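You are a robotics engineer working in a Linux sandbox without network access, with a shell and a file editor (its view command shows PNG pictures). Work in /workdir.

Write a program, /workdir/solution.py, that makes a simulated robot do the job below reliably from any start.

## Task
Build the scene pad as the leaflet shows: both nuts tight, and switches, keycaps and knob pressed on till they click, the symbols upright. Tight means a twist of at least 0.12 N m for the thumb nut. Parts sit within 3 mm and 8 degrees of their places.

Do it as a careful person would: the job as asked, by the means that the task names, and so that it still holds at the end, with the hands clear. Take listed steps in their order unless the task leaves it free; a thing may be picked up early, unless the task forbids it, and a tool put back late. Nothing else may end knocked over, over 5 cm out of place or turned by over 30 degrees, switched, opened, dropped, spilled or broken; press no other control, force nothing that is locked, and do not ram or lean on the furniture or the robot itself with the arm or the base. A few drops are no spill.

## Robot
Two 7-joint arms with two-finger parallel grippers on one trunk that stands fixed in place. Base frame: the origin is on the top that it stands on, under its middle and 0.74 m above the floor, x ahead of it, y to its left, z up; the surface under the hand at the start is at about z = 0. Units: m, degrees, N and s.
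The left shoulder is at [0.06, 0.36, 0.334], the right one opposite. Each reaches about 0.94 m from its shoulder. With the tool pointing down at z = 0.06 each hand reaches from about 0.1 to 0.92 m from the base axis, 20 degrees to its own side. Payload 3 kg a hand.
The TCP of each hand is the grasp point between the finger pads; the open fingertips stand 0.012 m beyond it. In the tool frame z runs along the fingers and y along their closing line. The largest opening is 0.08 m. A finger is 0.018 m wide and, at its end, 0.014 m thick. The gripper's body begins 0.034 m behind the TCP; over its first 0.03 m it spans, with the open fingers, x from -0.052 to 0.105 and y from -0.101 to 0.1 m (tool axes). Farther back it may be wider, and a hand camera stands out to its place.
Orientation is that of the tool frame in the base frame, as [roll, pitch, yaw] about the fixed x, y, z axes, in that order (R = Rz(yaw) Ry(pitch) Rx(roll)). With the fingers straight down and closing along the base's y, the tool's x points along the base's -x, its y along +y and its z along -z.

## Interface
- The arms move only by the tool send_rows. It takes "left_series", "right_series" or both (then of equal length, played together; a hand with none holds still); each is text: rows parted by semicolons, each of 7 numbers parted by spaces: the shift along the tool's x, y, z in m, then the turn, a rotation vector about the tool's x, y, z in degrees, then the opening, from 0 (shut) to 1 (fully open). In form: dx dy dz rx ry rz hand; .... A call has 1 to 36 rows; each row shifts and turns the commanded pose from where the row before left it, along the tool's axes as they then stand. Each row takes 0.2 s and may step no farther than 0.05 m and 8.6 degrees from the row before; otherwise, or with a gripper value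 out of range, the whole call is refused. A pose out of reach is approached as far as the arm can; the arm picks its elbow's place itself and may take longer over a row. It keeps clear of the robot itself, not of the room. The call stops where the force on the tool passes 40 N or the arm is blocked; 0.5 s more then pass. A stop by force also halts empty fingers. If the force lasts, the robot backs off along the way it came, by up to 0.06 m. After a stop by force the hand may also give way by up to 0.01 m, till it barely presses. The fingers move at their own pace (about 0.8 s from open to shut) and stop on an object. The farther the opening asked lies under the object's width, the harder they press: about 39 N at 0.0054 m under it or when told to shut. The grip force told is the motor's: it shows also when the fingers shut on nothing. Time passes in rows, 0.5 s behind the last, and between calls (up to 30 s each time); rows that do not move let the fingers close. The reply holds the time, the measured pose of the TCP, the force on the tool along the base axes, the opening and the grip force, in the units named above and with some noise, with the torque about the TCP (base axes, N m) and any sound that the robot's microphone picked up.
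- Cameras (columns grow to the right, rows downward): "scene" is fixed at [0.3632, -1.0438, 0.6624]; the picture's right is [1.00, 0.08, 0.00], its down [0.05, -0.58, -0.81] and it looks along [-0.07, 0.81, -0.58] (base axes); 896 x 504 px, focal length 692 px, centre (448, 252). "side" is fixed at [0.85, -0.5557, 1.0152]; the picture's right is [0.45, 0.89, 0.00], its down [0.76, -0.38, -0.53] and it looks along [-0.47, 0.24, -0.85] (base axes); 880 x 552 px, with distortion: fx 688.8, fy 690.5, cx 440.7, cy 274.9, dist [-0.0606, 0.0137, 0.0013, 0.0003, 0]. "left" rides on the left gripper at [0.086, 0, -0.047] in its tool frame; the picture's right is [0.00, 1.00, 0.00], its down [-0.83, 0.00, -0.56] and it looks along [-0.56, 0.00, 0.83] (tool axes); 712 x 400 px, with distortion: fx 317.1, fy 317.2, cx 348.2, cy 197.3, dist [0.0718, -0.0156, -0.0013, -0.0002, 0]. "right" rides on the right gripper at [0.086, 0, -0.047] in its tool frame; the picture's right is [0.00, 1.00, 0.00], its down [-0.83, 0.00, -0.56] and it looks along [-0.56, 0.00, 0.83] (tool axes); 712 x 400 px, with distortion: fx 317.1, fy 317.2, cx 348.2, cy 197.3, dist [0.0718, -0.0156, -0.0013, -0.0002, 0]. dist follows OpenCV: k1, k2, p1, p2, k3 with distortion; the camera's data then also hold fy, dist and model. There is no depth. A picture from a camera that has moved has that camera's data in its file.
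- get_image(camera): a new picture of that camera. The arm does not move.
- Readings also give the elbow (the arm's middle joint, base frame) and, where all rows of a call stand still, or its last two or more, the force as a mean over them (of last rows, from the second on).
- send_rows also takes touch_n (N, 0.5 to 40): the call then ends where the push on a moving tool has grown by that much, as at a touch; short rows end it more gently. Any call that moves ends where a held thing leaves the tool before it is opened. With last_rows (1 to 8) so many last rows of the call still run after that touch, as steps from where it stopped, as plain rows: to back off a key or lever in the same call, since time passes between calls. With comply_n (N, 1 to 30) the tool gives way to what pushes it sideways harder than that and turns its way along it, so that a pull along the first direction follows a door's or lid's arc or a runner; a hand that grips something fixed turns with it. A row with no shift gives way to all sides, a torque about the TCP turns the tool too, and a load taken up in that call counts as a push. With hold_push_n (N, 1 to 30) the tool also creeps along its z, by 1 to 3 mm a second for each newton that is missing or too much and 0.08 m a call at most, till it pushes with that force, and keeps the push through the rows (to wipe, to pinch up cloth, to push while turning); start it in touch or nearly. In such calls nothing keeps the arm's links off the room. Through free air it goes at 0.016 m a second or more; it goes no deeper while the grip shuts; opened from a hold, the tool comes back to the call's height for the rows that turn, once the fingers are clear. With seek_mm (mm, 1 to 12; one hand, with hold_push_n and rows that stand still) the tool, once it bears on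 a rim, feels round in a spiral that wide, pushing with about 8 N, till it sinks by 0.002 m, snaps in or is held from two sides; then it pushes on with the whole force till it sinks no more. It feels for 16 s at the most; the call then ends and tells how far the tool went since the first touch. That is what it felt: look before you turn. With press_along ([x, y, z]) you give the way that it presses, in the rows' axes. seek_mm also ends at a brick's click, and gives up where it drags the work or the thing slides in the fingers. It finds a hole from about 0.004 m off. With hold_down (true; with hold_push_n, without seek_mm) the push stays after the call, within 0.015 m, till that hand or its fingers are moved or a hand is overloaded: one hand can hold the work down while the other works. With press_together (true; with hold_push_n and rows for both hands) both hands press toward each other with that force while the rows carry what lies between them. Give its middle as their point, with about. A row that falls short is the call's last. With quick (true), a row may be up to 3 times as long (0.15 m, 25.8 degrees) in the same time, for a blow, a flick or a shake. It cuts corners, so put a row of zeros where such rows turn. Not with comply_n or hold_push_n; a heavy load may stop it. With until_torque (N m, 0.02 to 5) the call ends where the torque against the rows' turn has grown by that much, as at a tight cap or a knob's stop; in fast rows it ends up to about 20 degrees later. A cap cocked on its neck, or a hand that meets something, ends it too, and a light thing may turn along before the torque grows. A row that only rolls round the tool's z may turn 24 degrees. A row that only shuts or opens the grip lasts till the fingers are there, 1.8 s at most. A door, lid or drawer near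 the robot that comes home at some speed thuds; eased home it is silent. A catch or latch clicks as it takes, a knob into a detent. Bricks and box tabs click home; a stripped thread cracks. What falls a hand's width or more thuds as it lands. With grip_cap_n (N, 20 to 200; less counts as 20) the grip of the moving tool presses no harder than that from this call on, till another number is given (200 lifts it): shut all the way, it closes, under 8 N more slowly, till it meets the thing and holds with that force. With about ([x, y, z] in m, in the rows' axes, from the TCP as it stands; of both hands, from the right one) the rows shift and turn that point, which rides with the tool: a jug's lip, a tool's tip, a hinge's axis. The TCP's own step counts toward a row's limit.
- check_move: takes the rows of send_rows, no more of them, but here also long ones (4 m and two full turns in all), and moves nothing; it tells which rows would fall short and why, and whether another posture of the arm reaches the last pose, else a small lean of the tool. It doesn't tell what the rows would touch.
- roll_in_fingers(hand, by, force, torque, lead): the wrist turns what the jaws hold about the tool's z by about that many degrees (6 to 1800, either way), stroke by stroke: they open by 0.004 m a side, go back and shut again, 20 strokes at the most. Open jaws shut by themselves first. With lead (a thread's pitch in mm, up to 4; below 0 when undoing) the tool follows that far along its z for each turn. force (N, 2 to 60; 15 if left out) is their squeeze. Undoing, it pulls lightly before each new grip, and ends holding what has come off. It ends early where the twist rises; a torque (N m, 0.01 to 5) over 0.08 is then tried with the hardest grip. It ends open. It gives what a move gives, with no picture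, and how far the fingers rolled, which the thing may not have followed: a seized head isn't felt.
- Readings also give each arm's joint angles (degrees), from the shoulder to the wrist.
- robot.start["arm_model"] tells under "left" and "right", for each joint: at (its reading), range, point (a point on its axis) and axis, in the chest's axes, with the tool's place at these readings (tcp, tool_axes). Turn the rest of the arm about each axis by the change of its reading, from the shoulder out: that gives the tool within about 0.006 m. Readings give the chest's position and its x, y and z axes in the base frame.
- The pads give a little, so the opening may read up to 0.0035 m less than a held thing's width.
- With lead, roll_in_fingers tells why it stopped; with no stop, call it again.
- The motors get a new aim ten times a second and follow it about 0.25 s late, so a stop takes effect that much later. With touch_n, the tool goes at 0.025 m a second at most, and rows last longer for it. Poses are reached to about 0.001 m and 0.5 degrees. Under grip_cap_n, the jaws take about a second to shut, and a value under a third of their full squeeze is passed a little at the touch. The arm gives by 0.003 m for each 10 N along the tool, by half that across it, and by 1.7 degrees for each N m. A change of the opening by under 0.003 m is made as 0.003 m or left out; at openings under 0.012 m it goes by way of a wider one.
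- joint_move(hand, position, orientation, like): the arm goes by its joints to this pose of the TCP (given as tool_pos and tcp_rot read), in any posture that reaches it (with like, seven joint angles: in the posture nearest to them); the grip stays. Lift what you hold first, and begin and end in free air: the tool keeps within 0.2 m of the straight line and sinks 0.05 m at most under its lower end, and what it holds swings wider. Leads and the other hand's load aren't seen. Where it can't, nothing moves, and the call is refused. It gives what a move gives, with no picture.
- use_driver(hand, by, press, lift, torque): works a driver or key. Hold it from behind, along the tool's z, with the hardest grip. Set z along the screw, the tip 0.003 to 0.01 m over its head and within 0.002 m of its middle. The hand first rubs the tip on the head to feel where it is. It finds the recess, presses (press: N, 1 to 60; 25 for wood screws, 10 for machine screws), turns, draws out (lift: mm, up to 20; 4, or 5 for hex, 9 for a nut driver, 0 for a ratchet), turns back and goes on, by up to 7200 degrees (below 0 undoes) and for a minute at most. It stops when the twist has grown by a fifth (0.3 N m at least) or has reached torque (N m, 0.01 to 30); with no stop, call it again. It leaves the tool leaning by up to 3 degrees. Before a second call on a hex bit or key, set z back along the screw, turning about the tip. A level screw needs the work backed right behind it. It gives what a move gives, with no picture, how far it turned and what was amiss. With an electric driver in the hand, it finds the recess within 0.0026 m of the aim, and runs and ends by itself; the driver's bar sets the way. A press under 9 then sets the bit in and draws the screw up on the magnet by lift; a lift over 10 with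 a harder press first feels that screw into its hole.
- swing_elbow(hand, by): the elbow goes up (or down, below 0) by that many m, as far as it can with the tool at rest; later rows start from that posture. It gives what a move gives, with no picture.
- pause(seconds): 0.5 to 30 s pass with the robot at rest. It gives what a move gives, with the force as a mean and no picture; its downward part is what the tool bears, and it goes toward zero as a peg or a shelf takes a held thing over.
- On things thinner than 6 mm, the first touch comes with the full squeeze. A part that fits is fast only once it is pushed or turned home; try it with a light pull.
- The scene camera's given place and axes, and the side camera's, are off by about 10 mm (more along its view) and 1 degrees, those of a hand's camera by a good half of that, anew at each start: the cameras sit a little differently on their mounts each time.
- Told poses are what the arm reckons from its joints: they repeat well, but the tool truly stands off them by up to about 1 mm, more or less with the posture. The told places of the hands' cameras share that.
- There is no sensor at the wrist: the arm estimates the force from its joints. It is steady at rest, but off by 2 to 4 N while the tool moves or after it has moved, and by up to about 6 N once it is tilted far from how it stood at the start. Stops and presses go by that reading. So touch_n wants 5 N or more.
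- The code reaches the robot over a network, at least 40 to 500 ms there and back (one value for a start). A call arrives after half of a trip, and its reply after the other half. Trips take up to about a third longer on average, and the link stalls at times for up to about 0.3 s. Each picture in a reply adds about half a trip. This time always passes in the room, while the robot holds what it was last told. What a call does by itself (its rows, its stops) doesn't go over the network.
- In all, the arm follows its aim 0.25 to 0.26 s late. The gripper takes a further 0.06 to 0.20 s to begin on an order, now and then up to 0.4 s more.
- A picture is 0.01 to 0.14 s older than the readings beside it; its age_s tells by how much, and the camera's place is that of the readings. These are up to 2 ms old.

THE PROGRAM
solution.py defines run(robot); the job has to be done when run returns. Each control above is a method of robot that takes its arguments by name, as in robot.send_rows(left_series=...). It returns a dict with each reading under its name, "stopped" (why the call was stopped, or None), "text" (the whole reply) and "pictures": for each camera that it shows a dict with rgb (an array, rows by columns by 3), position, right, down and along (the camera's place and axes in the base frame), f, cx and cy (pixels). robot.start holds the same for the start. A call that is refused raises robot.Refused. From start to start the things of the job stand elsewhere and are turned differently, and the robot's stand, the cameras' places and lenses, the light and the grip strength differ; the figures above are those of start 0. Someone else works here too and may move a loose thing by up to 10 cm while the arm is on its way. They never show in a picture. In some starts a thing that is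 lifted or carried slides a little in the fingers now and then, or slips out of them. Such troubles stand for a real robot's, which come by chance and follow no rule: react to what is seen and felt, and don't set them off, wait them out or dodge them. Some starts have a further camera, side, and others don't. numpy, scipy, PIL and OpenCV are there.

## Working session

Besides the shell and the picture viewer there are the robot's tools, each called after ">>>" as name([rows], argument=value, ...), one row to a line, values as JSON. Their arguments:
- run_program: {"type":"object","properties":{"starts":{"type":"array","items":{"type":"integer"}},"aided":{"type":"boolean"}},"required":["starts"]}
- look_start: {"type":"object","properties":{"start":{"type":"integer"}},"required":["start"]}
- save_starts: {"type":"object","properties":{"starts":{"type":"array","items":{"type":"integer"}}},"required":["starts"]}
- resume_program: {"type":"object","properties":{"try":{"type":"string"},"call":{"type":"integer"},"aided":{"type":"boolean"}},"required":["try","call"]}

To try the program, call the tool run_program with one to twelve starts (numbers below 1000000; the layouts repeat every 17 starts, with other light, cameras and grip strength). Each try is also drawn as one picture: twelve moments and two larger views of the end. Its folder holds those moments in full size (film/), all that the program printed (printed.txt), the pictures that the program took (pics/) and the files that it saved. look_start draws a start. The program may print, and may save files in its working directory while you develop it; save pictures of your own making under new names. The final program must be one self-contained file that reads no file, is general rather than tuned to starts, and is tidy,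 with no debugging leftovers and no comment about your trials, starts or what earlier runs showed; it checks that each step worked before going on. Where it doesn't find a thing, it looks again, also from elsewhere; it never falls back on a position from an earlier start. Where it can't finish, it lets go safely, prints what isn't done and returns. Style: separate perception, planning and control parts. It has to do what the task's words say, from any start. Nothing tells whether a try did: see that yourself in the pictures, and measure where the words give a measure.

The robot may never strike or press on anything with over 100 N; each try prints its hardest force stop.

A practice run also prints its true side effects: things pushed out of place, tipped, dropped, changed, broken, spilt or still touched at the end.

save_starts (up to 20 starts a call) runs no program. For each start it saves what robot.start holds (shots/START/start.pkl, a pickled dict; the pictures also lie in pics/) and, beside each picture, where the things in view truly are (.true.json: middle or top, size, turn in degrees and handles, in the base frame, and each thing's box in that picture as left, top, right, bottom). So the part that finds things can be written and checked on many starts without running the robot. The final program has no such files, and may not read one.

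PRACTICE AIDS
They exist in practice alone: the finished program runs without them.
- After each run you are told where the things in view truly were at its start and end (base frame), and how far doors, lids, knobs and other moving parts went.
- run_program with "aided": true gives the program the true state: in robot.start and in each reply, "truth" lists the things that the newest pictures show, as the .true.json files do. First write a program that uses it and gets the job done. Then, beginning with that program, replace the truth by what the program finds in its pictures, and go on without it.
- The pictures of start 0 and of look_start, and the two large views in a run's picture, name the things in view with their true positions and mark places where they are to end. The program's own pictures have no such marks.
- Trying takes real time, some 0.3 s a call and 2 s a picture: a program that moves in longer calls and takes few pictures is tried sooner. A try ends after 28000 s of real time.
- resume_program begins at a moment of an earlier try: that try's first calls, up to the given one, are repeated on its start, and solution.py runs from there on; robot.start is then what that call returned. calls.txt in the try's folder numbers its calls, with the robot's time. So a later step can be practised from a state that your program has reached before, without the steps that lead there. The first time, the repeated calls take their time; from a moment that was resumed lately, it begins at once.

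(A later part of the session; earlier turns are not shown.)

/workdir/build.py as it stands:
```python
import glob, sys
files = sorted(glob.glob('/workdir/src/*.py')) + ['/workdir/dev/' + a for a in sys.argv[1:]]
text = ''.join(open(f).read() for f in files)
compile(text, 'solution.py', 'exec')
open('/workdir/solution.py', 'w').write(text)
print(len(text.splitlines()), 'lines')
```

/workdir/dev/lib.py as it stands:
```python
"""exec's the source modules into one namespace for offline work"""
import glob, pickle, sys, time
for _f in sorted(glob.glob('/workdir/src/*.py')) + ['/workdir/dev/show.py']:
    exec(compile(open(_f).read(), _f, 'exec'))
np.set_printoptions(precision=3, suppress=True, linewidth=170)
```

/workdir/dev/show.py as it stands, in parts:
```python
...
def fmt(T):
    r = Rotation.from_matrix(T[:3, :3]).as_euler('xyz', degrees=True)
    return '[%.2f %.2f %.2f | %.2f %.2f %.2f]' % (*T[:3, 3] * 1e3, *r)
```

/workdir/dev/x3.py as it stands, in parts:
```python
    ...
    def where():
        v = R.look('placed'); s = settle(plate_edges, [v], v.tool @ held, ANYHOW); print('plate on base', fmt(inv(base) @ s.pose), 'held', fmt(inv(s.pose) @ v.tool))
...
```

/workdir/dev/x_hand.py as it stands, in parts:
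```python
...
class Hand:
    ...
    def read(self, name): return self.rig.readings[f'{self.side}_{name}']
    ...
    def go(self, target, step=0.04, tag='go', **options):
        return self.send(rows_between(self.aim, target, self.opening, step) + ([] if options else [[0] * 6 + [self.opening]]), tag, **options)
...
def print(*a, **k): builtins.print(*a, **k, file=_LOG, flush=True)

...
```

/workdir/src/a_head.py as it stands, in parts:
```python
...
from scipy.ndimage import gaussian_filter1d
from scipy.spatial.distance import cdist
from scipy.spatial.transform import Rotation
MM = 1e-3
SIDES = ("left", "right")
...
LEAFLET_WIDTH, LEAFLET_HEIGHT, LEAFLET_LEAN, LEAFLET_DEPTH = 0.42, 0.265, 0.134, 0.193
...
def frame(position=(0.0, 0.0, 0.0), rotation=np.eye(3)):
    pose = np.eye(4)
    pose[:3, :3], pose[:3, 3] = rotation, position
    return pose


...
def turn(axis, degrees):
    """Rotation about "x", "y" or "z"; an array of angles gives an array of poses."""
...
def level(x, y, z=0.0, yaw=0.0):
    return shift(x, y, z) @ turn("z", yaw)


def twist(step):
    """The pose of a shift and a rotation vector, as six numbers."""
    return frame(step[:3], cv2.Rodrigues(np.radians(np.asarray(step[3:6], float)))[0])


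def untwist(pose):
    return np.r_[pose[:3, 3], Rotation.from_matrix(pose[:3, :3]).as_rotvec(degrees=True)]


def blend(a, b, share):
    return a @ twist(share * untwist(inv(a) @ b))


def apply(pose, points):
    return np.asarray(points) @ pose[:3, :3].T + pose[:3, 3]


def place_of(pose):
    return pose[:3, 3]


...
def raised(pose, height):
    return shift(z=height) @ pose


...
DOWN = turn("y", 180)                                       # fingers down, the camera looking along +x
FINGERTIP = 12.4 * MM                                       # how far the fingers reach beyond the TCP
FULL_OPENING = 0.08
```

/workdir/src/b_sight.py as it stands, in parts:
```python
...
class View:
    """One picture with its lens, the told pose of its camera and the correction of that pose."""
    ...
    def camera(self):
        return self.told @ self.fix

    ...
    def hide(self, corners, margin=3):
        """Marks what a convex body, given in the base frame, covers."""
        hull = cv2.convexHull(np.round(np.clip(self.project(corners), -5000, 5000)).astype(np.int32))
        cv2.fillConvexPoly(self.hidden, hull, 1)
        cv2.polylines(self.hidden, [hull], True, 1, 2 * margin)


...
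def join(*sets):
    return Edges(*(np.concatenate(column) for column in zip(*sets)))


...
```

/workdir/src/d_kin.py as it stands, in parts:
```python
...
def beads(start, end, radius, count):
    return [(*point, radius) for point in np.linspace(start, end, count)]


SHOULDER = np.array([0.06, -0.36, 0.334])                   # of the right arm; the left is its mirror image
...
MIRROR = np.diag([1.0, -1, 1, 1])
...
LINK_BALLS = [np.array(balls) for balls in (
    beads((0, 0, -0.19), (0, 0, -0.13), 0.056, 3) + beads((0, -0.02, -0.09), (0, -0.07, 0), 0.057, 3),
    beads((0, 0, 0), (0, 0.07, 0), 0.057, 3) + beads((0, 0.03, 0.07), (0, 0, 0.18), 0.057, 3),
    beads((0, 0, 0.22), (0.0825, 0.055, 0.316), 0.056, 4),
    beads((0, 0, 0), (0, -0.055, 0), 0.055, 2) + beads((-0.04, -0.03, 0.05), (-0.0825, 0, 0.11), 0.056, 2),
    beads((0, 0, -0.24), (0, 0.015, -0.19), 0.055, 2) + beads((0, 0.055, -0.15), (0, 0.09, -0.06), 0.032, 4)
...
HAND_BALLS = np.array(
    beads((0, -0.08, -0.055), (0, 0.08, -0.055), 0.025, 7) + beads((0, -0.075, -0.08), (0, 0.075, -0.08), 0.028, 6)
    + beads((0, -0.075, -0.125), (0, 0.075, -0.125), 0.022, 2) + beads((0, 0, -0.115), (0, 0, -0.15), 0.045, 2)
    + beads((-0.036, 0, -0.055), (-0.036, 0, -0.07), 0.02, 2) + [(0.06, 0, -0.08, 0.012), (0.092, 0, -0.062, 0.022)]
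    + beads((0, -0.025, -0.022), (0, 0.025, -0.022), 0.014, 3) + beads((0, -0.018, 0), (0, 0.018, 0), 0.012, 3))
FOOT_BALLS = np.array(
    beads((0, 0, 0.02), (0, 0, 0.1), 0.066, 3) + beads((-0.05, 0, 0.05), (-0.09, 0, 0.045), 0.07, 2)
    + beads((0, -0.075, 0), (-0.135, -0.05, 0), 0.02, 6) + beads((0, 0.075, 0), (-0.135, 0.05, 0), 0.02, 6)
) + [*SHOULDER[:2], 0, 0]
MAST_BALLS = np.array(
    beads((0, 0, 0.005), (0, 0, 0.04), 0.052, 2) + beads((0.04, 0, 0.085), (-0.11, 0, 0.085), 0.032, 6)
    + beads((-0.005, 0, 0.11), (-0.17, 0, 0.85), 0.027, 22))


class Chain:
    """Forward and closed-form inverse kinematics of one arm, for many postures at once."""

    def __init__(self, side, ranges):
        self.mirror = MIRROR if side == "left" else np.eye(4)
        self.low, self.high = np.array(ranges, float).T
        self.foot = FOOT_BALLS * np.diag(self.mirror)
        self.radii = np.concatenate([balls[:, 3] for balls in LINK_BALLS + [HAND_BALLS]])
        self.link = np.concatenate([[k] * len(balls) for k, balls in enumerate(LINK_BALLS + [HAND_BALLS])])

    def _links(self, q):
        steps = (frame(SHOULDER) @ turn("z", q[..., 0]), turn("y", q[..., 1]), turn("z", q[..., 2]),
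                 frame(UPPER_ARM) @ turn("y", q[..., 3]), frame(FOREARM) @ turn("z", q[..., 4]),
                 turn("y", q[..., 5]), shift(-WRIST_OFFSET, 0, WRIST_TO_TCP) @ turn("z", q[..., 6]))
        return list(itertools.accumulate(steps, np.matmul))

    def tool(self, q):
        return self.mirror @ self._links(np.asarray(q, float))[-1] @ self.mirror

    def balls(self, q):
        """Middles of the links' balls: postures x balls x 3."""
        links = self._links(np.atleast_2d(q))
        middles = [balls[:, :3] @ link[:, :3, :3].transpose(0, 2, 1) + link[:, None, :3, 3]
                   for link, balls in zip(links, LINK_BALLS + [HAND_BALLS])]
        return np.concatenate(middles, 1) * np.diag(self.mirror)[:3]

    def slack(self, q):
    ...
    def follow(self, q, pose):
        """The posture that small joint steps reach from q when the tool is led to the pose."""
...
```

View /workdir/tmp/a.png

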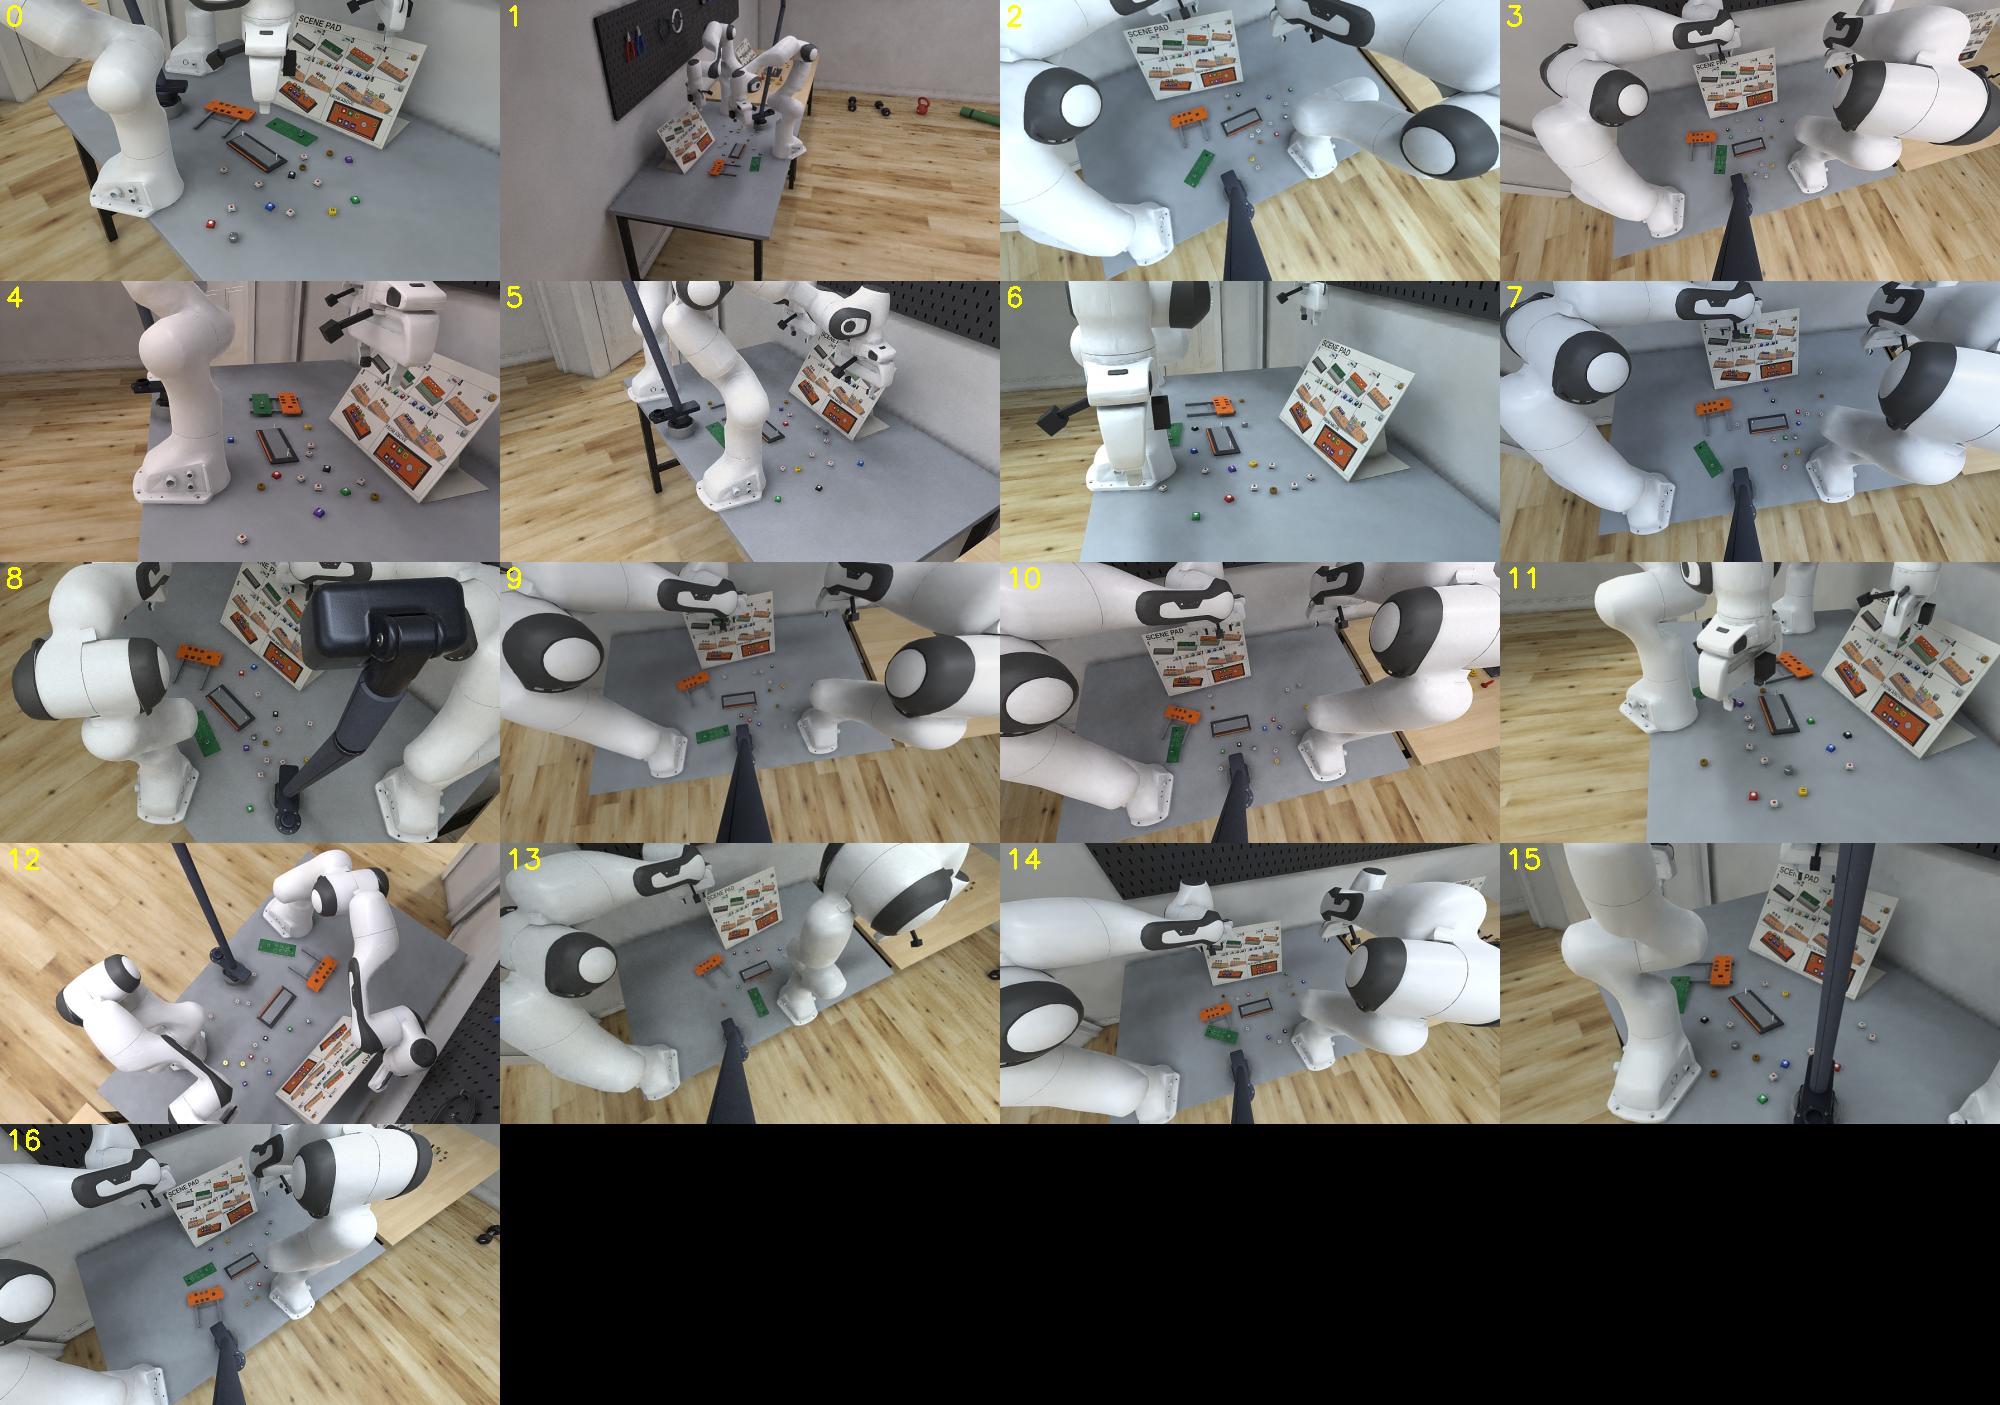

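```bash
cd /workdir; cat dev/t_kin.py; cat dev/base0.py | head -60; python - <<'E'
import pickle
d=pickle.load(open('shots/0/start.pkl','rb'))
print({k:(v if k not in('pictures','text','arm_model') else '...') for k,v in d.items()})
print(d['arm_model']['left'])
print({k:v for k,v in d['pictures']['left'].items() if k!='rgb'})
E
grep -h "jump" runs/0*/log.txt runs/0*/printed.txt | head -20 | cut -c1-330
```

```text
exec(open('../src/a_head.py').read()+open('../src/d_kin.py').read())
import pickle,time
import core0
log=pickle.load(open('../runs/006_start9/log.pkl','rb'))
d=pickle.load(open('../shots/0/start.pkl','rb'))
C={s:Chain(s,d['arm_model'][s]['range']) for s in SIDES}
for l in log[::6]:
    for s in SIDES:
        q=np.array(l['r'][s+'_joint angles']); T=frame(l['r'][s+'_tool_pos'],Rotation.from_euler('xyz',l['r'][s+'_tcp_rot'],degrees=True).as_matrix())
        t=time.time(); Q=C[s].postures(T); t=time.time()-t
        err=max(norm(untwist(inv(T)@x)) for x in C[s].tool(Q))
        print(s,np.round(untwist(inv(T)@C[s].tool(q))*[1e3,1e3,1e3,1,1,1],1),len(Q),round(np.abs(Q-q).max(1).min(),1),'%.1e'%err,round(t*1e3,1), np.round(C[s].follow(q,raised(T,0.03))-q,1))
ims=[]
for st,cam in [(0,'side'),(12,'scene'),(5,'scene'),(1,'side')]:
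    d=pickle.load(open(f'../shots/{st}/start.pkl','rb')); v=core0.View(d['pictures'][cam]); im=d['pictures'][cam]['rgb'].copy()
    B=[MAST_BALLS]
    for s in SIDES: B+=[np.c_[C[s].balls(np.array(d[s+'_joint angles']))[0],C[s].radii],C[s].foot]
    m=np.zeros(im.shape[:2],np.uint8)
    for b in np.concatenate(B):
        pc=apply(inv(v.cam),b[:3])
        if pc[2]>0.1: cv2.circle(m,tuple(np.round(v.pixels(pc)).astype(int)),int(b[3]/pc[2]*v.K[0,0]),1,-1)
    cv2.drawContours(im,cv2.findContours(m,cv2.RETR_LIST,1)[0],-1,(255,0,0),1)
    ims.append(im)
core0.sheet(ims,'../tmp/a.png',2)
import numpy as np, cv2, time, json, pickle
from scipy.spatial.transform import Rotation as Rot

CAM_P = np.array([0.086, 0, -0.047])
CAM_R = np.array([[0, 1, 0], [-0.8274, 0, -0.5617], [-0.5617, 0, 0.8274]]).T   # columns right, down, along in tool axes

def rz(a):
    return Rot.from_euler('z', a, degrees=True).as_matrix()
DOWN = np.diag([-1., 1, -1])
def pose(r, h):
    return np.array(r[h + '_tool_pos']), Rot.from_euler('xyz', r[h + '_tcp_rot'], degrees=True).as_matrix()
def tool_for_cam(target, along, dist, right):
    along = np.array(along, float); along /= np.linalg.norm(along)
    right = np.array(right, float); right -= along * (right @ along); right /= np.linalg.norm(right)
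    Rc = np.column_stack([right, np.cross(along, right), along])
    R = Rot.from_matrix(Rc @ CAM_R.T).as_matrix()
    return np.array(target) - dist * along - R @ CAM_P, R

class Arm:
    def __init__(s, robot, h):
        s.robot, s.h, s.r, s.g = robot, h, robot.start, 1.0
    def rows(s, p0, R0, p, R, g, step=0.04, turn=8):
        rv = Rot.from_matrix(R0.T @ R).as_rotvec(degrees=True)
        n = int(max(1, np.ceil(np.linalg.norm(p - p0) / step), np.ceil(np.linalg.norm(rv) / turn)))
        out = []
        for i in range(n):
            Ri = R0 @ Rot.from_rotvec(rv * i / n, degrees=True).as_matrix()
            out.append([*(Ri.T @ (p - p0) / n), *(rv / n), g])
        return out
    def send(s, rows, **kw):
        for i in range(0, len(rows), 36):
            txt = '; '.join(' '.join('%.6f' % v for v in r) for r in rows[i:i + 36])
            s.r = s.robot.send_rows(**{s.h + '_series': txt}, **kw)
            if s.r['stopped']:
                print('stopped', s.r['stopped']); break
        return s.r
    def go(s, p, R, g=None, step=0.04, **kw):
        if g is not None: s.g = g
        p0, R0 = pose(s.r, s.h)
        s.send(s.rows(p0, R0, np.array(p, float), R, s.g, step), **kw)
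        p1, R1 = pose(s.r, s.h)
        print('go', s.h, np.round(p, 4), 'err mm', np.round((p1 - p) * 1e3, 1), 'deg', np.round(Rot.from_matrix(R.T @ R1).as_rotvec(degrees=True), 2), s.r[s.h + '_joint angles'], 't', s.r['time_s'])
        return s.r
    def look(s, name=None):
        r = s.robot.get_image(camera=s.h)
        return r
{'stopped': None, 'text': '...', 'time_s': 0.0, 'left_tool_pos': [0.6324, -0.0147, 0.2909], 'left_tcp_rot': [-180.0, 0.0, -180.0], 'left_force': [0.0, 0.0, 0.0], 'left_moment': [0.0, 0.0, 0.0], 'left_finger_gap': 0.0799, 'left_finger_force': 0.0, 'left_joint angles': [34.3, 26.0, -1.3, 88.5, 0.6, 65.5, 32.8], 'left_elbow': [0.237, 0.2421, 0.5821], 'right_tool_pos': [0.3315, -0.4, 0.306], 'right_tcp_rot': [180.0, 0.0, -180.0], 'right_force': [0.0, 0.0, 0.0], 'right_moment': [0.0, 0.0, 0.0], 'right_finger_gap': 0.0799, 'right_finger_force': 0.0, 'right_joint angles': [3.8, -52.9, -11.9, 165.7, -10.3, 66.9, 0.6], 'right_elbow': [-0.142, -0.3899, 0.589], 'chest position': [0.0002, -0.0, 0.334], 'chest axes': [[1.0, 0.0, 0.0], [0.0, 1.0, 0.0], [0.0, 0.0, 1.0]], 'pictures': '...', 'arm_model': '...'}
{'at': [34.29, 25.97, -1.32, 88.5, 0.63, 65.52, 32.84], 'range': [[-164.0, 164.0], [-99.0, 99.0], [-164.0, 164.0], [6.0, 174.0], [-164.0, 164.0], [-33.0, 179.0], [-209.0, 119.0]], 'point': [[0.06, 0.36, 0.0], [0.06, 0.36, 0.0], [0.1743, 0.282, 0.2841], [0.2367, 0.2418, 0.248], [0.5585, 0.033, 0.164], [0.5585, 0.033, 0.164], [0.6325, -0.0148, 0.057]], 'axis': [[0.0, 0.0, -1.0], [0.5634, 0.8262, 0.0], [-0.3618, 0.2467, -0.899], [0.5462, 0.8376, 0.0101], [-0.7647, 0.4937, 0.4142], [0.5424, 0.8401, 0.0], [-0.0001, 0.0001, 1.0]], 'slides': [False, False, False, False, False, False, False], 'tcp': [0.6325, -0.0148, -0.043], 'tool_axes': [[-1.0, 0.0, -0.0001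], [0.0, 1.0, -0.0001], [0.0001, -0.0001, -1.0]]}
{'position': array([ 0.5464, -0.0154,  0.3381]), 'right': array([9.e-04, 1.e+00, 2.e-03]), 'down': array([ 0.8274, -0.0019,  0.5617]), 'along': array([ 0.5617,  0.0011, -0.8274]), 'f': 317.1, 'cx': 348.2, 'cy': 197.3, 'fy': 317.2, 'dist': array([ 0.0718, -0.0156, -0.0013, -0.0002,  0.    ]), 'model': 'radial', 'age_s': 0.039}
2.7 l jump [29.7 16.6 -2.6 84.2  0.9 78.9 27. ] [637.00 58.60 415.10 | -179.80 0.20 179.90] off [-337.  -441.4  -15.1] [ 0.2 -0.2  0.1] F [-1.7, -0.3, 0.0] M [0.1, -0.18, -0.16] gap 79.9 grip 0.0 ['stops so far: 1, the hardest at 40 N', 'stopped (left hand): the force on the tool passed its limit at 40 N (the readings are from a
5.8 r jump [-11.  -29.9  65.7 173.6  55.9  33.3 -45.5] [283.10 -194.60 120.20 | -180.00 -0.50 -134.20] off [-0.175 -0.143  0.069] [-0.001  0.3    0.2  ] F [-0.3, 0.4, 0.6] M [0.16, -0.03, 0.29] gap 79.9 grip 0.1 ['stops so far: 1, the hardest at 40 N']
    R.jump(T)
  File "solution.py", line 576, in jump
```

```bash
cd /workdir; python - <<'E'
s=open('src/d_kin.py').read()
s=s.replace('''    def __init__(self, side, ranges):
        self.mirror = MIRROR if side == "left" else np.eye(4)
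        self.low, self.high = np.array(ranges, float).T
        self.foot = FOOT_BALLS * np.diag(self.mirror)
        self.radii = np.concatenate([balls[:, 3] for balls in LINK_BALLS + [HAND_BALLS]])
        self.link = np.concatenate([[k] * len(balls) for k, balls in enumerate(LINK_BALLS + [HAND_BALLS])])
''','''    def __init__(self, side, ranges):
        self.mirror = MIRROR if side == "left" else np.eye(4)
        self.low, self.high = np.array(ranges, float).T
        self.foot = FOOT_BALLS * np.diag(self.mirror)
''')
s=s.replace('''    def balls(self, q):
        """Middles of the links' balls: postures x balls x 3."""
        links = self._links(np.atleast_2d(q))
        middles = [balls[:, :3] @ link[:, :3, :3].transpose(0, 2, 1) + link[:, None, :3, 3]
                   for link, balls in zip(links, LINK_BALLS + [HAND_BALLS])]
        return np.concatenate(middles, 1) * np.diag(self.mirror)[:3]
''','''    def balls(self, q, load=NO_LOAD):
        """The balls of the links, the hand and its load, in that order: postures x balls x 4."""
        links = self._links(np.atleast_2d(q))
        sets = LINK_BALLS + [np.r_[HAND_BALLS, load * np.diag(self.mirror)]]
        middles = np.concatenate([balls[:, :3] @ link[:, :3, :3].transpose(0, 2, 1) + link[:, None, :3, 3]
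                                  for link, balls in zip(links, sets)], 1)
        radii = np.broadcast_to(np.concatenate(sets)[:, 3:], middles.shape[:2] + (1,))
        return np.concatenate([middles, radii], 2) * np.diag(self.mirror)
''')
s=s.replace('''beads((-0.005, 0, 0.11), (-0.17, 0, 0.85), 0.027, 22))
''','''beads((-0.005, 0, 0.11), (-0.17, 0, 0.85), 0.027, 22))
NO_LOAD = np.zeros((0, 4))
FIRST_BALL = np.cumsum([0] + [len(balls) for balls in LINK_BALLS + [HAND_BALLS]])
''')
open('src/d_kin.py','w').write(s)
E
cat > src/e_room.py <<'E'


def ball_gaps(balls, others):
    """Smallest gap for each posture between its balls and the others, which stand still or move with it."""
    if others.ndim == 2:
        distances = cdist(balls[..., :3].reshape(-1, 3), others[:, :3]).reshape(*balls.shape[:2], -1)
    else:
        distances = norm(balls[:, :, None, :3] - others[:, None, :, :3], axis=-1)
    return (distances - balls[:, :, None, 3] - others[..., None, :, 3]).min((1, 2))


def leaflet_corners(pose):
    half, depth = LEAFLET_WIDTH / 2, LEAFLET_DEPTH
    return apply(pose, [(x, y, z) for x in (-half, half) for y, z in ((0, 0), (depth, 0), (LEAFLET_LEAN, LEAFLET_HEIGHT))])


class Room:
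    """Where the arms may go.

    At first they stay high and over the ground that the robot covered at the start. Once the leaflet is found,
    they keep off it and in front of its back, where a wall may be.
    """

    TRAVEL_FLOOR = 0.06

    def __init__(self, arms):
        self.arms = arms
        self.at_start = self.robot_balls()
        self.fence = self._fence(turn("z", np.arange(0, 360, 10.0))[:, :3, 0], 0.02)
        self.leaflet = None

    def _fence(self, normals, slack):
        return np.c_[normals, (self.at_start[:, :3] @ normals.T + self.at_start[:, 3:]).max(0) + slack]

    def robot_balls(self, without=None):
        arms = [arm for arm in self.arms if arm is not without]
        return np.concatenate([MAST_BALLS] + [np.r_[arm.chain.foot, arm.chain.balls(arm.q)[0]] for arm in arms])

    def furnish(self, leaflet, backward):
        corners = leaflet_corners(leaflet)
        self.leaflet = ConvexHull(corners).equations
        self.fence = self._fence(backward[None], 0.0)
        self.fence[0, 3] = max(self.fence[0, 3], (corners @ backward).max() - 0.02)

    def clearance(self, arm, q, load=NO_LOAD, floor=None):
        """For each posture, the smallest gap that is left beyond the margins; below zero it isn't safe."""
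        balls = arm.chain.balls(q, load)
        middles, radii = balls[..., :3], balls[..., 3]
        _, upper_arm, _, elbow, forearm, wrist, hand, held = FIRST_BALL
        other = self.robot_balls(without=arm)
        gaps = [((self.fence[:, 3] - middles @ self.fence[:, :3].T).min(2) - radii).min(1),
                ball_gaps(balls[:, upper_arm:], other[:len(MAST_BALLS)]) - 0.01,
                ball_gaps(balls[:, upper_arm:], other[len(MAST_BALLS):]) - 0.025,
                ball_gaps(balls[:, wrist:], arm.chain.foot) - 0.004,
                ball_gaps(balls[:, wrist:], balls[:, :elbow - 2]),
                ball_gaps(balls[:, hand:], balls[:, elbow:wrist - 2]),
                (middles[..., 2] - radii)[:, upper_arm:hand].min(1) - self.TRAVEL_FLOOR]
        if self.leaflet is None:
            floor = LEAFLET_HEIGHT + 0.03
        else:
            gaps.append(((middles @ self.leaflet[:, :3].T + self.leaflet[:, 3]).max(2) - radii).min(1) - 0.015)
        if floor is not None:
            gaps.append((middles[..., 2] - radii)[:, forearm:held].min(1) - floor)
        return np.min(gaps, 0)

    def awkwardness(self, arm, q, load=NO_LOAD):
        """A cost for each posture: infinite where it isn't safe, low with the elbow up and room all round."""
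        q = np.atleast_2d(q)
        clearance, slack = self.clearance(arm, q, load), arm.chain.slack(q)
        cost = 0.3 * np.abs(q[:, 2]) + 3 * np.maximum(0, 12 - slack) + 1500 * np.maximum(0, 0.03 - clearance)
        return np.where((clearance > 0) & (slack > 1.5), cost, np.inf)

    def posture(self, arm, poses, load=NO_LOAD):
        """The best posture for the first pose from which the tool can be led through the others, and its cost."""
        postures = arm.chain.postures(poses[0], 3.0)
        if not len(postures):
            return None, np.inf
        costs = self.awkwardness(arm, postures, load) + 0.04 * np.abs(postures - arm.q).sum(1)
        best, lowest = None, np.inf
        for k in np.argsort(costs)[:12:2]:
            if costs[k] >= lowest:
                break
            way = [postures[k]]
            for pose in poses[1:]:
                way.append(None if way[-1] is None else arm.chain.follow(way[-1], pose))
            cost = np.inf if way[-1] is None else max(costs[k], self.awkwardness(arm, way, load).max())
            if cost < lowest:
                best, lowest = postures[k], cost
        return best, lowest

    def routes(self, arm, goal, load, dice):
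        """Yields lists of postures that lead to the goal along free, straight joint paths, shortest first."""
        start = arm.q
        needed = min(0.0, self.clearance(arm, [start, goal], load, self.TRAVEL_FLOOR).min() - 2 * MM)

        def free(a, b):
            postures = np.linspace(a, b, int(np.abs(b - a).max() / 2.5) + 2)
            return all(self.clearance(arm, part, load, self.TRAVEL_FLOOR).min() >= needed
                       for part in (postures[::6], postures))

        def length(*way):
            return sum(norm((b - a) * JOINT_WEIGHTS) for a, b in zip(way, way[1:]))

        if free(start, goal):
            yield [goal]
        vias = start + dice.uniform(0, 1, (500, 1)) * (goal - start)
        vias += dice.normal(size=vias.shape) * dice.uniform(5, 50, (500, 1))
        vias = vias[(arm.chain.slack(vias) > 4) & (self.clearance(arm, vias, load, self.TRAVEL_FLOOR) > 5 * MM)]
        from_start, to_goal = [], []
        for via in sorted(vias, key=lambda via: length(start, via, goal))[:150]:
            ends = free(start, via), free(via, goal)
            if all(ends):
                yield [via, goal]
            elif any(ends):
                (from_start if ends[0] else to_goal).append(via)
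        for a, b in sorted(itertools.product(from_start, to_goal), key=lambda pair: length(start, *pair, goal))[:300]:
            if free(a, b):
                yield [a, b, goal]


JOINT_WEIGHTS = np.array([1, 1.5, 1, 1, 0.7, 0.7, 0.2])


def legs(chain, start, end):
    """Splits a straight joint path till the tool keeps near the straight line, and not far under it, on each leg."""
    places = chain.tool(np.linspace(start, end, 9))[:, :3, 3]
    astray = norm(places - np.linspace(places[0], places[-1], 9), axis=1).max()
    if astray < 0.14 and places[:, 2].min() > places[[0, -1], 2].min() - 0.035:
        return [end]
    middle = (start + end) / 2
    return legs(chain, start, middle) + legs(chain, middle, end)
E
sed -i 's/^from scipy.spatial.distance import cdist/from scipy.spatial import ConvexHull\nfrom scipy.spatial.distance import cdist/' src/a_head.py
cat > dev/t_room.py <<'E'
exec(open('/workdir/dev/lib.py').read())
class A:
    def __init__(s, side, d): s.side=side; s.chain=Chain(side,d['arm_model'][side]['range']); s.q=np.array(d[side+'_joint angles'])
d=pickle.load(open('/workdir/shots/0/start.pkl','rb'))
arms=[A(s,d) for s in SIDES]; R=Room(arms)
for a in arms: print(a.side, R.clearance(a,a.q))
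for q in ([0,-10,0,45,0,110,0],[0,-20,0,70,0,110,0],[0,-25,0,80,0,115,0],[0,-15,0,60,0,120,0],[0,-30,0,100,0,110,0]):
    b=arms[1].chain.balls(np.array(q,float))[0]; print(q, fmt(arms[1].chain.tool(q)), (b[:,0]-b[:,3]).min()-0.06, (b[:,0]+b[:,3]).max()-0.06, (b[:,2]+b[:,3]).max())
R.furnish(level(0.45,-0.05,0,-45), np.array([0.71,0.71,0]))
arms[0].q=np.array([34,-10,0,45,0,110,0.])
for r in (0.1,0.12,0.15,0.2,0.25,0.3,0.35,0.5):
    out=[]
    for yaw in range(0,360,45):
        T=level(0.06,-0.36,0,-45)@level(r,0,0.015,yaw)@DOWN
        t=time.time(); q,c=R.posture(arms[1],[raised(T,0.085),T]); t=time.time()-t
        out.append('%.0f'%c)
        if yaw==0: q0=q
    print(r,out,q0,round(t,2))
E
python dev/t_room.py
```

```text
left [-0.016]
right [-0.001]
[0, -10, 0, 45, 0, 110, 0] [429.86 -360.00 902.31 | 180.00 35.00 180.00] -0.09420259908672468 0.387805595202911 1.1465447135643205
[0, -20, 0, 70, 0, 110, 0] [424.07 -360.00 804.77 | 180.00 20.00 180.00] -0.1312444315316471 0.39908631104542847 1.0781756530098272
[0, -25, 0, 80, 0, 115, 0] [391.07 -360.00 754.52 | 180.00 10.00 180.00] -0.14897601758295387 0.3769680351073613 1.0388419734999497
[0, -15, 0, 60, 0, 120, 0] [409.67 -360.00 813.28 | 180.00 15.00 180.00] -0.11294018992255456 0.39021005425962335 1.0930339256409674
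[0, -30, 0, 100, 0, 110, 0] [394.07 -360.00 650.77 | 180.00 0.00 180.00] -0.16599999999999998 0.3900724003696374 0.938774403847777
0.1 ['inf', 'inf', 'inf', 'inf', 'inf', 'inf', 'inf', 'inf'] None 0.0
0.12 ['inf', 'inf', 'inf', 'inf', 'inf', 'inf', 'inf', 'inf'] None 0.0
0.15 ['inf', 'inf', 'inf', 'inf', 'inf', 'inf', 'inf', 'inf'] None 0.01
0.2 ['inf', '50', '55', '46', '47', '49', '53', '53'] None 0.01
0.25 ['48', '40', '38', '36', '37', '39', '41', '43'] [ -95.267   12.172   58.646  153.501  151.954  -22.516 -146.   ] 0.01
0.3 ['50', '46', '44', '42', '43', '44', '46', '48'] [ 23.142 -58.381 -91.974 166.216 -83.535  58.925  52.   ] 0.01
0.35 ['20', '22', '23', '25', '27', '42', '23', '22'] [-29.99   -1.53  -15.393 165.056  -1.436  16.424   1.   ] 0.01
0.5 ['9', '11', '13', '15', '16', '30', '13', '11'] [-47.391  16.235   2.226 137.399  -1.4    26.384   1.   ] 0.0
```

```bash
cd /workdir; python - <<'E'
s=open('src/e_room.py').read()
s=s.replace('''    TRAVEL_FLOOR = 0.06
''','''    TRAVEL_FLOOR = 0.06
    ELBOW_ROOM = 0.17                                       # what any arm needs round its shoulder to turn
''')
s=s.replace('''        self.at_start = self.robot_balls()
''','''        self.at_start = np.r_[self.robot_balls(), [[*SHOULDER * (1, way, 1), self.ELBOW_ROOM] for way in (1, -1)]]
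''')
s=s.replace("3 * np.maximum(0, 12 - slack)","3 * np.maximum(0, 8 - slack)")
open('src/e_room.py','w').write(s)
E
cat > src/g_hand.py <<'E'


# ======================================================================================================
# Control
# ======================================================================================================

class Setback(Exception):
    """Something didn't work this time; the job looks again and goes on from what it sees."""


class Link:
    """The calls to the robot, its newest readings and the clicks that it has heard."""

    def __init__(self, robot):
        self.robot, self.readings, self.clicks = robot, robot.start, 0

    def call(self, name, **arguments):
        reply = getattr(self.robot, name)(**arguments)
        if "time_s" in reply:
            self.readings = reply
        self.clicks += any(sound in str(reply.get("heard", "")) for sound in ("snap", "click"))
        return reply


MOUNT = frame((0.086, 0, -0.047), Rotation.from_euler("xyz", (-34.2, 0, 90), degrees=True).as_matrix())
STILL = np.zeros(6)


def steps_between(start, end, stride):
    gap = untwist(inv(start) @ end)
    count = max(1, int(np.ceil(max(norm(gap[:3]) / stride, norm(gap[3:]) / 8) - 1e-6)))
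    poses = [blend(start, end, k / count) for k in range(count + 1)]
    return [untwist(inv(a) @ b) for a, b in zip(poses, poses[1:])]


class Arm:
    """One arm with its gripper and camera. Its poses are those that follow from the camera's told place."""

    def __init__(self, link, side):
        self.link, self.side = link, side
        self.chain = Chain(side, link.readings["arm_model"][side]["range"])
        self.camera_fix, self.calibrated = np.eye(4), False
        self.reading_fix = np.eye(4)
        self.aim, self.opening = self.pose, FULL_OPENING
        self.load = NO_LOAD

    def read(self, name):
        return np.array(self.link.readings[f"{self.side}_{name}"], float)

    @property
    def q(self):
        return self.read("joint angles")

    @property
    def gap(self):
        return float(self.read("finger_gap"))

    @property
    def pose(self):
        turned = Rotation.from_euler("xyz", self.read("tcp_rot"), degrees=True)
        return self.reading_fix @ frame(self.read("tool_pos"), turned.as_matrix())

    def look(self):
        view = View(self.link.call("get_image", camera=self.side)["pictures"][self.side], self.camera_fix)
        view.tool = view.told @ inv(MOUNT)
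        self.reading_fix = view.tool @ inv(self.pose) @ self.reading_fix
        for finger in finger_corners(self.gap):
            view.hide(apply(view.tool, finger))
        return view

    def play(self, steps, **options):
        """Runs the steps as rows. Tells whether they ran to their end; if not, the aim is where the tool got."""
        for first in range(0, len(steps), 36):
            batch = steps[first:first + 36]
            rows = "; ".join(" ".join(f"{value:.6f}" for value in (*step, self.opening / FULL_OPENING)) for step in batch)
            reply = self.link.call("send_rows", **{f"{self.side}_series": rows}, **options)
            if reply["stopped"] or "out of reach" in reply["text"]:
                self.aim = self.pose
                return False
            for step in batch:
                self.aim = self.aim @ twist(step)
        return True

    def move(self, target, stride=0.04):
        if not self.play(steps_between(self.aim, target, stride) + [STILL]):
            if norm(place_of(self.pose) - place_of(target)) > 6 * MM:
                raise Setback(f"the {self.side} hand was stopped on its way")

    def rise(self, height, stride=0.04):
        self.move(raised(self.aim, height), stride)

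    def grip(self, opening):
        self.opening = opening
        self.play([STILL])

    def swing(self, q):
        """Goes by the joints to a posture; tells whether the robot took the order."""
        target = self.chain.tool(q)
        angles = Rotation.from_matrix(target[:3, :3]).as_euler("xyz", degrees=True)
        try:
            reply = self.link.call("joint_move", hand=self.side, position=place_of(target).tolist(),
                                   orientation=angles.tolist(), like=np.asarray(q, float).tolist())
        except self.link.robot.Refused:
            return False
        if reply["stopped"]:
            self.aim = self.pose
            raise Setback(f"the {self.side} arm was stopped on its way")
        self.aim = self.reading_fix @ target
        return True

    def travel(self, room, goal, dice):
        """Goes to a posture along a free route."""
        for _ in range(3):
            start = self.q
            for route in itertools.islice(room.routes(self, goal, self.load, dice), 8):
                way = [start] + route
                if all(self.swing(q) for a, b in zip(way, way[1:]) for q in legs(self.chain, a, b)):
                    return
                if np.abs(self.q - start).max() > 1:
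                    break
        raise Setback(f"the {self.side} arm found no way")
E
cat > src/f_grasp.py <<'E'


def finger_corners(gap):
    """Corners of the two fingers in the tool frame."""
    profile = ((0, FINGERTIP), (0.0145, FINGERTIP), (0.028, -0.03), (0, -0.035))
    return [np.array([(x, way * (gap / 2 + y), z) for x in (-0.0095, 0.0095) for y, z in profile]) for way in (1, -1)]


def perch(bearing, roll=0.0):
    """A posture high over the shoulder, out of the other arm's way, from which the camera overlooks the table."""
    return np.array([bearing, -20, 0, 70, 0, 152, roll], float)
E
cat > dev/x_log.py <<'E'

import pickle, builtins, time
np.set_printoptions(precision=3, suppress=True, linewidth=170)
_LOG = open('log.txt', 'w'); PICS = []
def note(*a): builtins.print(*a, file=_LOG, flush=True)
_call = Link.call
Link.count = 0
def _logged(self, name, **k):
    t = self.readings['time_s']
    try: r = _call(self, name, **k)
    except self.robot.Refused as e:
        note('   REFUSED', name, str(e)[:100], np.round(k.get('like', []))); raise
    Link.count += 1
    if name == 'get_image':
        self.last = r; return r
    side = k.get('hand') or ('left' if 'left_series' in k else 'right')
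    lines = [l for l in r['text'].split('\n') if not l.startswith(('left_', 'right_', 'time_s', 'chest', 'head', 'stops so', 'right joints allow', 'left joints allow'))]
    opts = {a: b for a, b in k.items() if a not in ('hand', 'position', 'orientation', 'like', 'left_series', 'right_series')}
    what = 'joint' if name == 'joint_move' else '%d rows' % (k[side + '_series'].count(';') + 1) if name == 'send_rows' else name
    extra = ' dq %s' % np.round(np.array(r[side + '_joint angles']) - k['like']).astype(int).tolist() if 'like' in k else ''
    note('   #%d %.1f %s %s %s' % (Link.count, r['time_s'], side[0], what, opts or ''), np.round(np.array(r[side + '_tool_pos']) * 1e3, 1).tolist(), r[side + '_tcp_rot'], 'q', np.round(r[side + '_joint angles']).astype(int).tolist(), extra, 'F', r[side + '_force'], 'gap %.1f' % (r[side + '_finger_gap'] * 1e3), ' / '.join(l[:230] for l in lines).replace("; the commanded pose now lies on the row's line, as far along as the tool got", ''))
    return r
Link.call = _logged
_look = Arm.look
def _looked(self):
    v = _look(self); r = self.link.last
    pic = dict(r['pictures'][self.side]); pic['rgb'] = cv2.imencode('.png', pic['rgb'])[1]
    PICS.append(dict(n=Link.count, side=self.side, pic=pic, fix=self.camera_fix, gap=self.gap, readings={k: x for k, x in self.link.readings.items() if k not in ('pictures', 'text', 'truth')}, truth=r.get('truth')))
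    v.number = len(PICS) - 1
    note('   #%d picture %d' % (Link.count, v.number))
    return v
Arm.look = _looked
def save(): pickle.dump(PICS, open('log.pkl', 'wb'))
E
cat > dev/y1.py <<'E'

def run(robot):
    link = Link(robot); arms = [Arm(link, s) for s in SIDES]; room = Room(arms); dice = np.random.default_rng(0)
    try:
        for a in arms:
            a.rise(0.06)
        for a in sorted(arms, key=lambda a: -a.pose[0, 3]):
            t = time.process_time(); a.travel(room, perch(-47), dice); note('cpu', time.process_time() - t)
        for a in arms: a.look()
        for a in arms:
            for q in (perch(-75, 0), perch(-47, -90)):
                note(room.clearance(a, q)); a.travel(room, q, dice); a.look()
    except Setback as e: note('SETBACK', e)
    save()
E
python build.py show.py x_log.py y1.py
```

```text
828 lines
```

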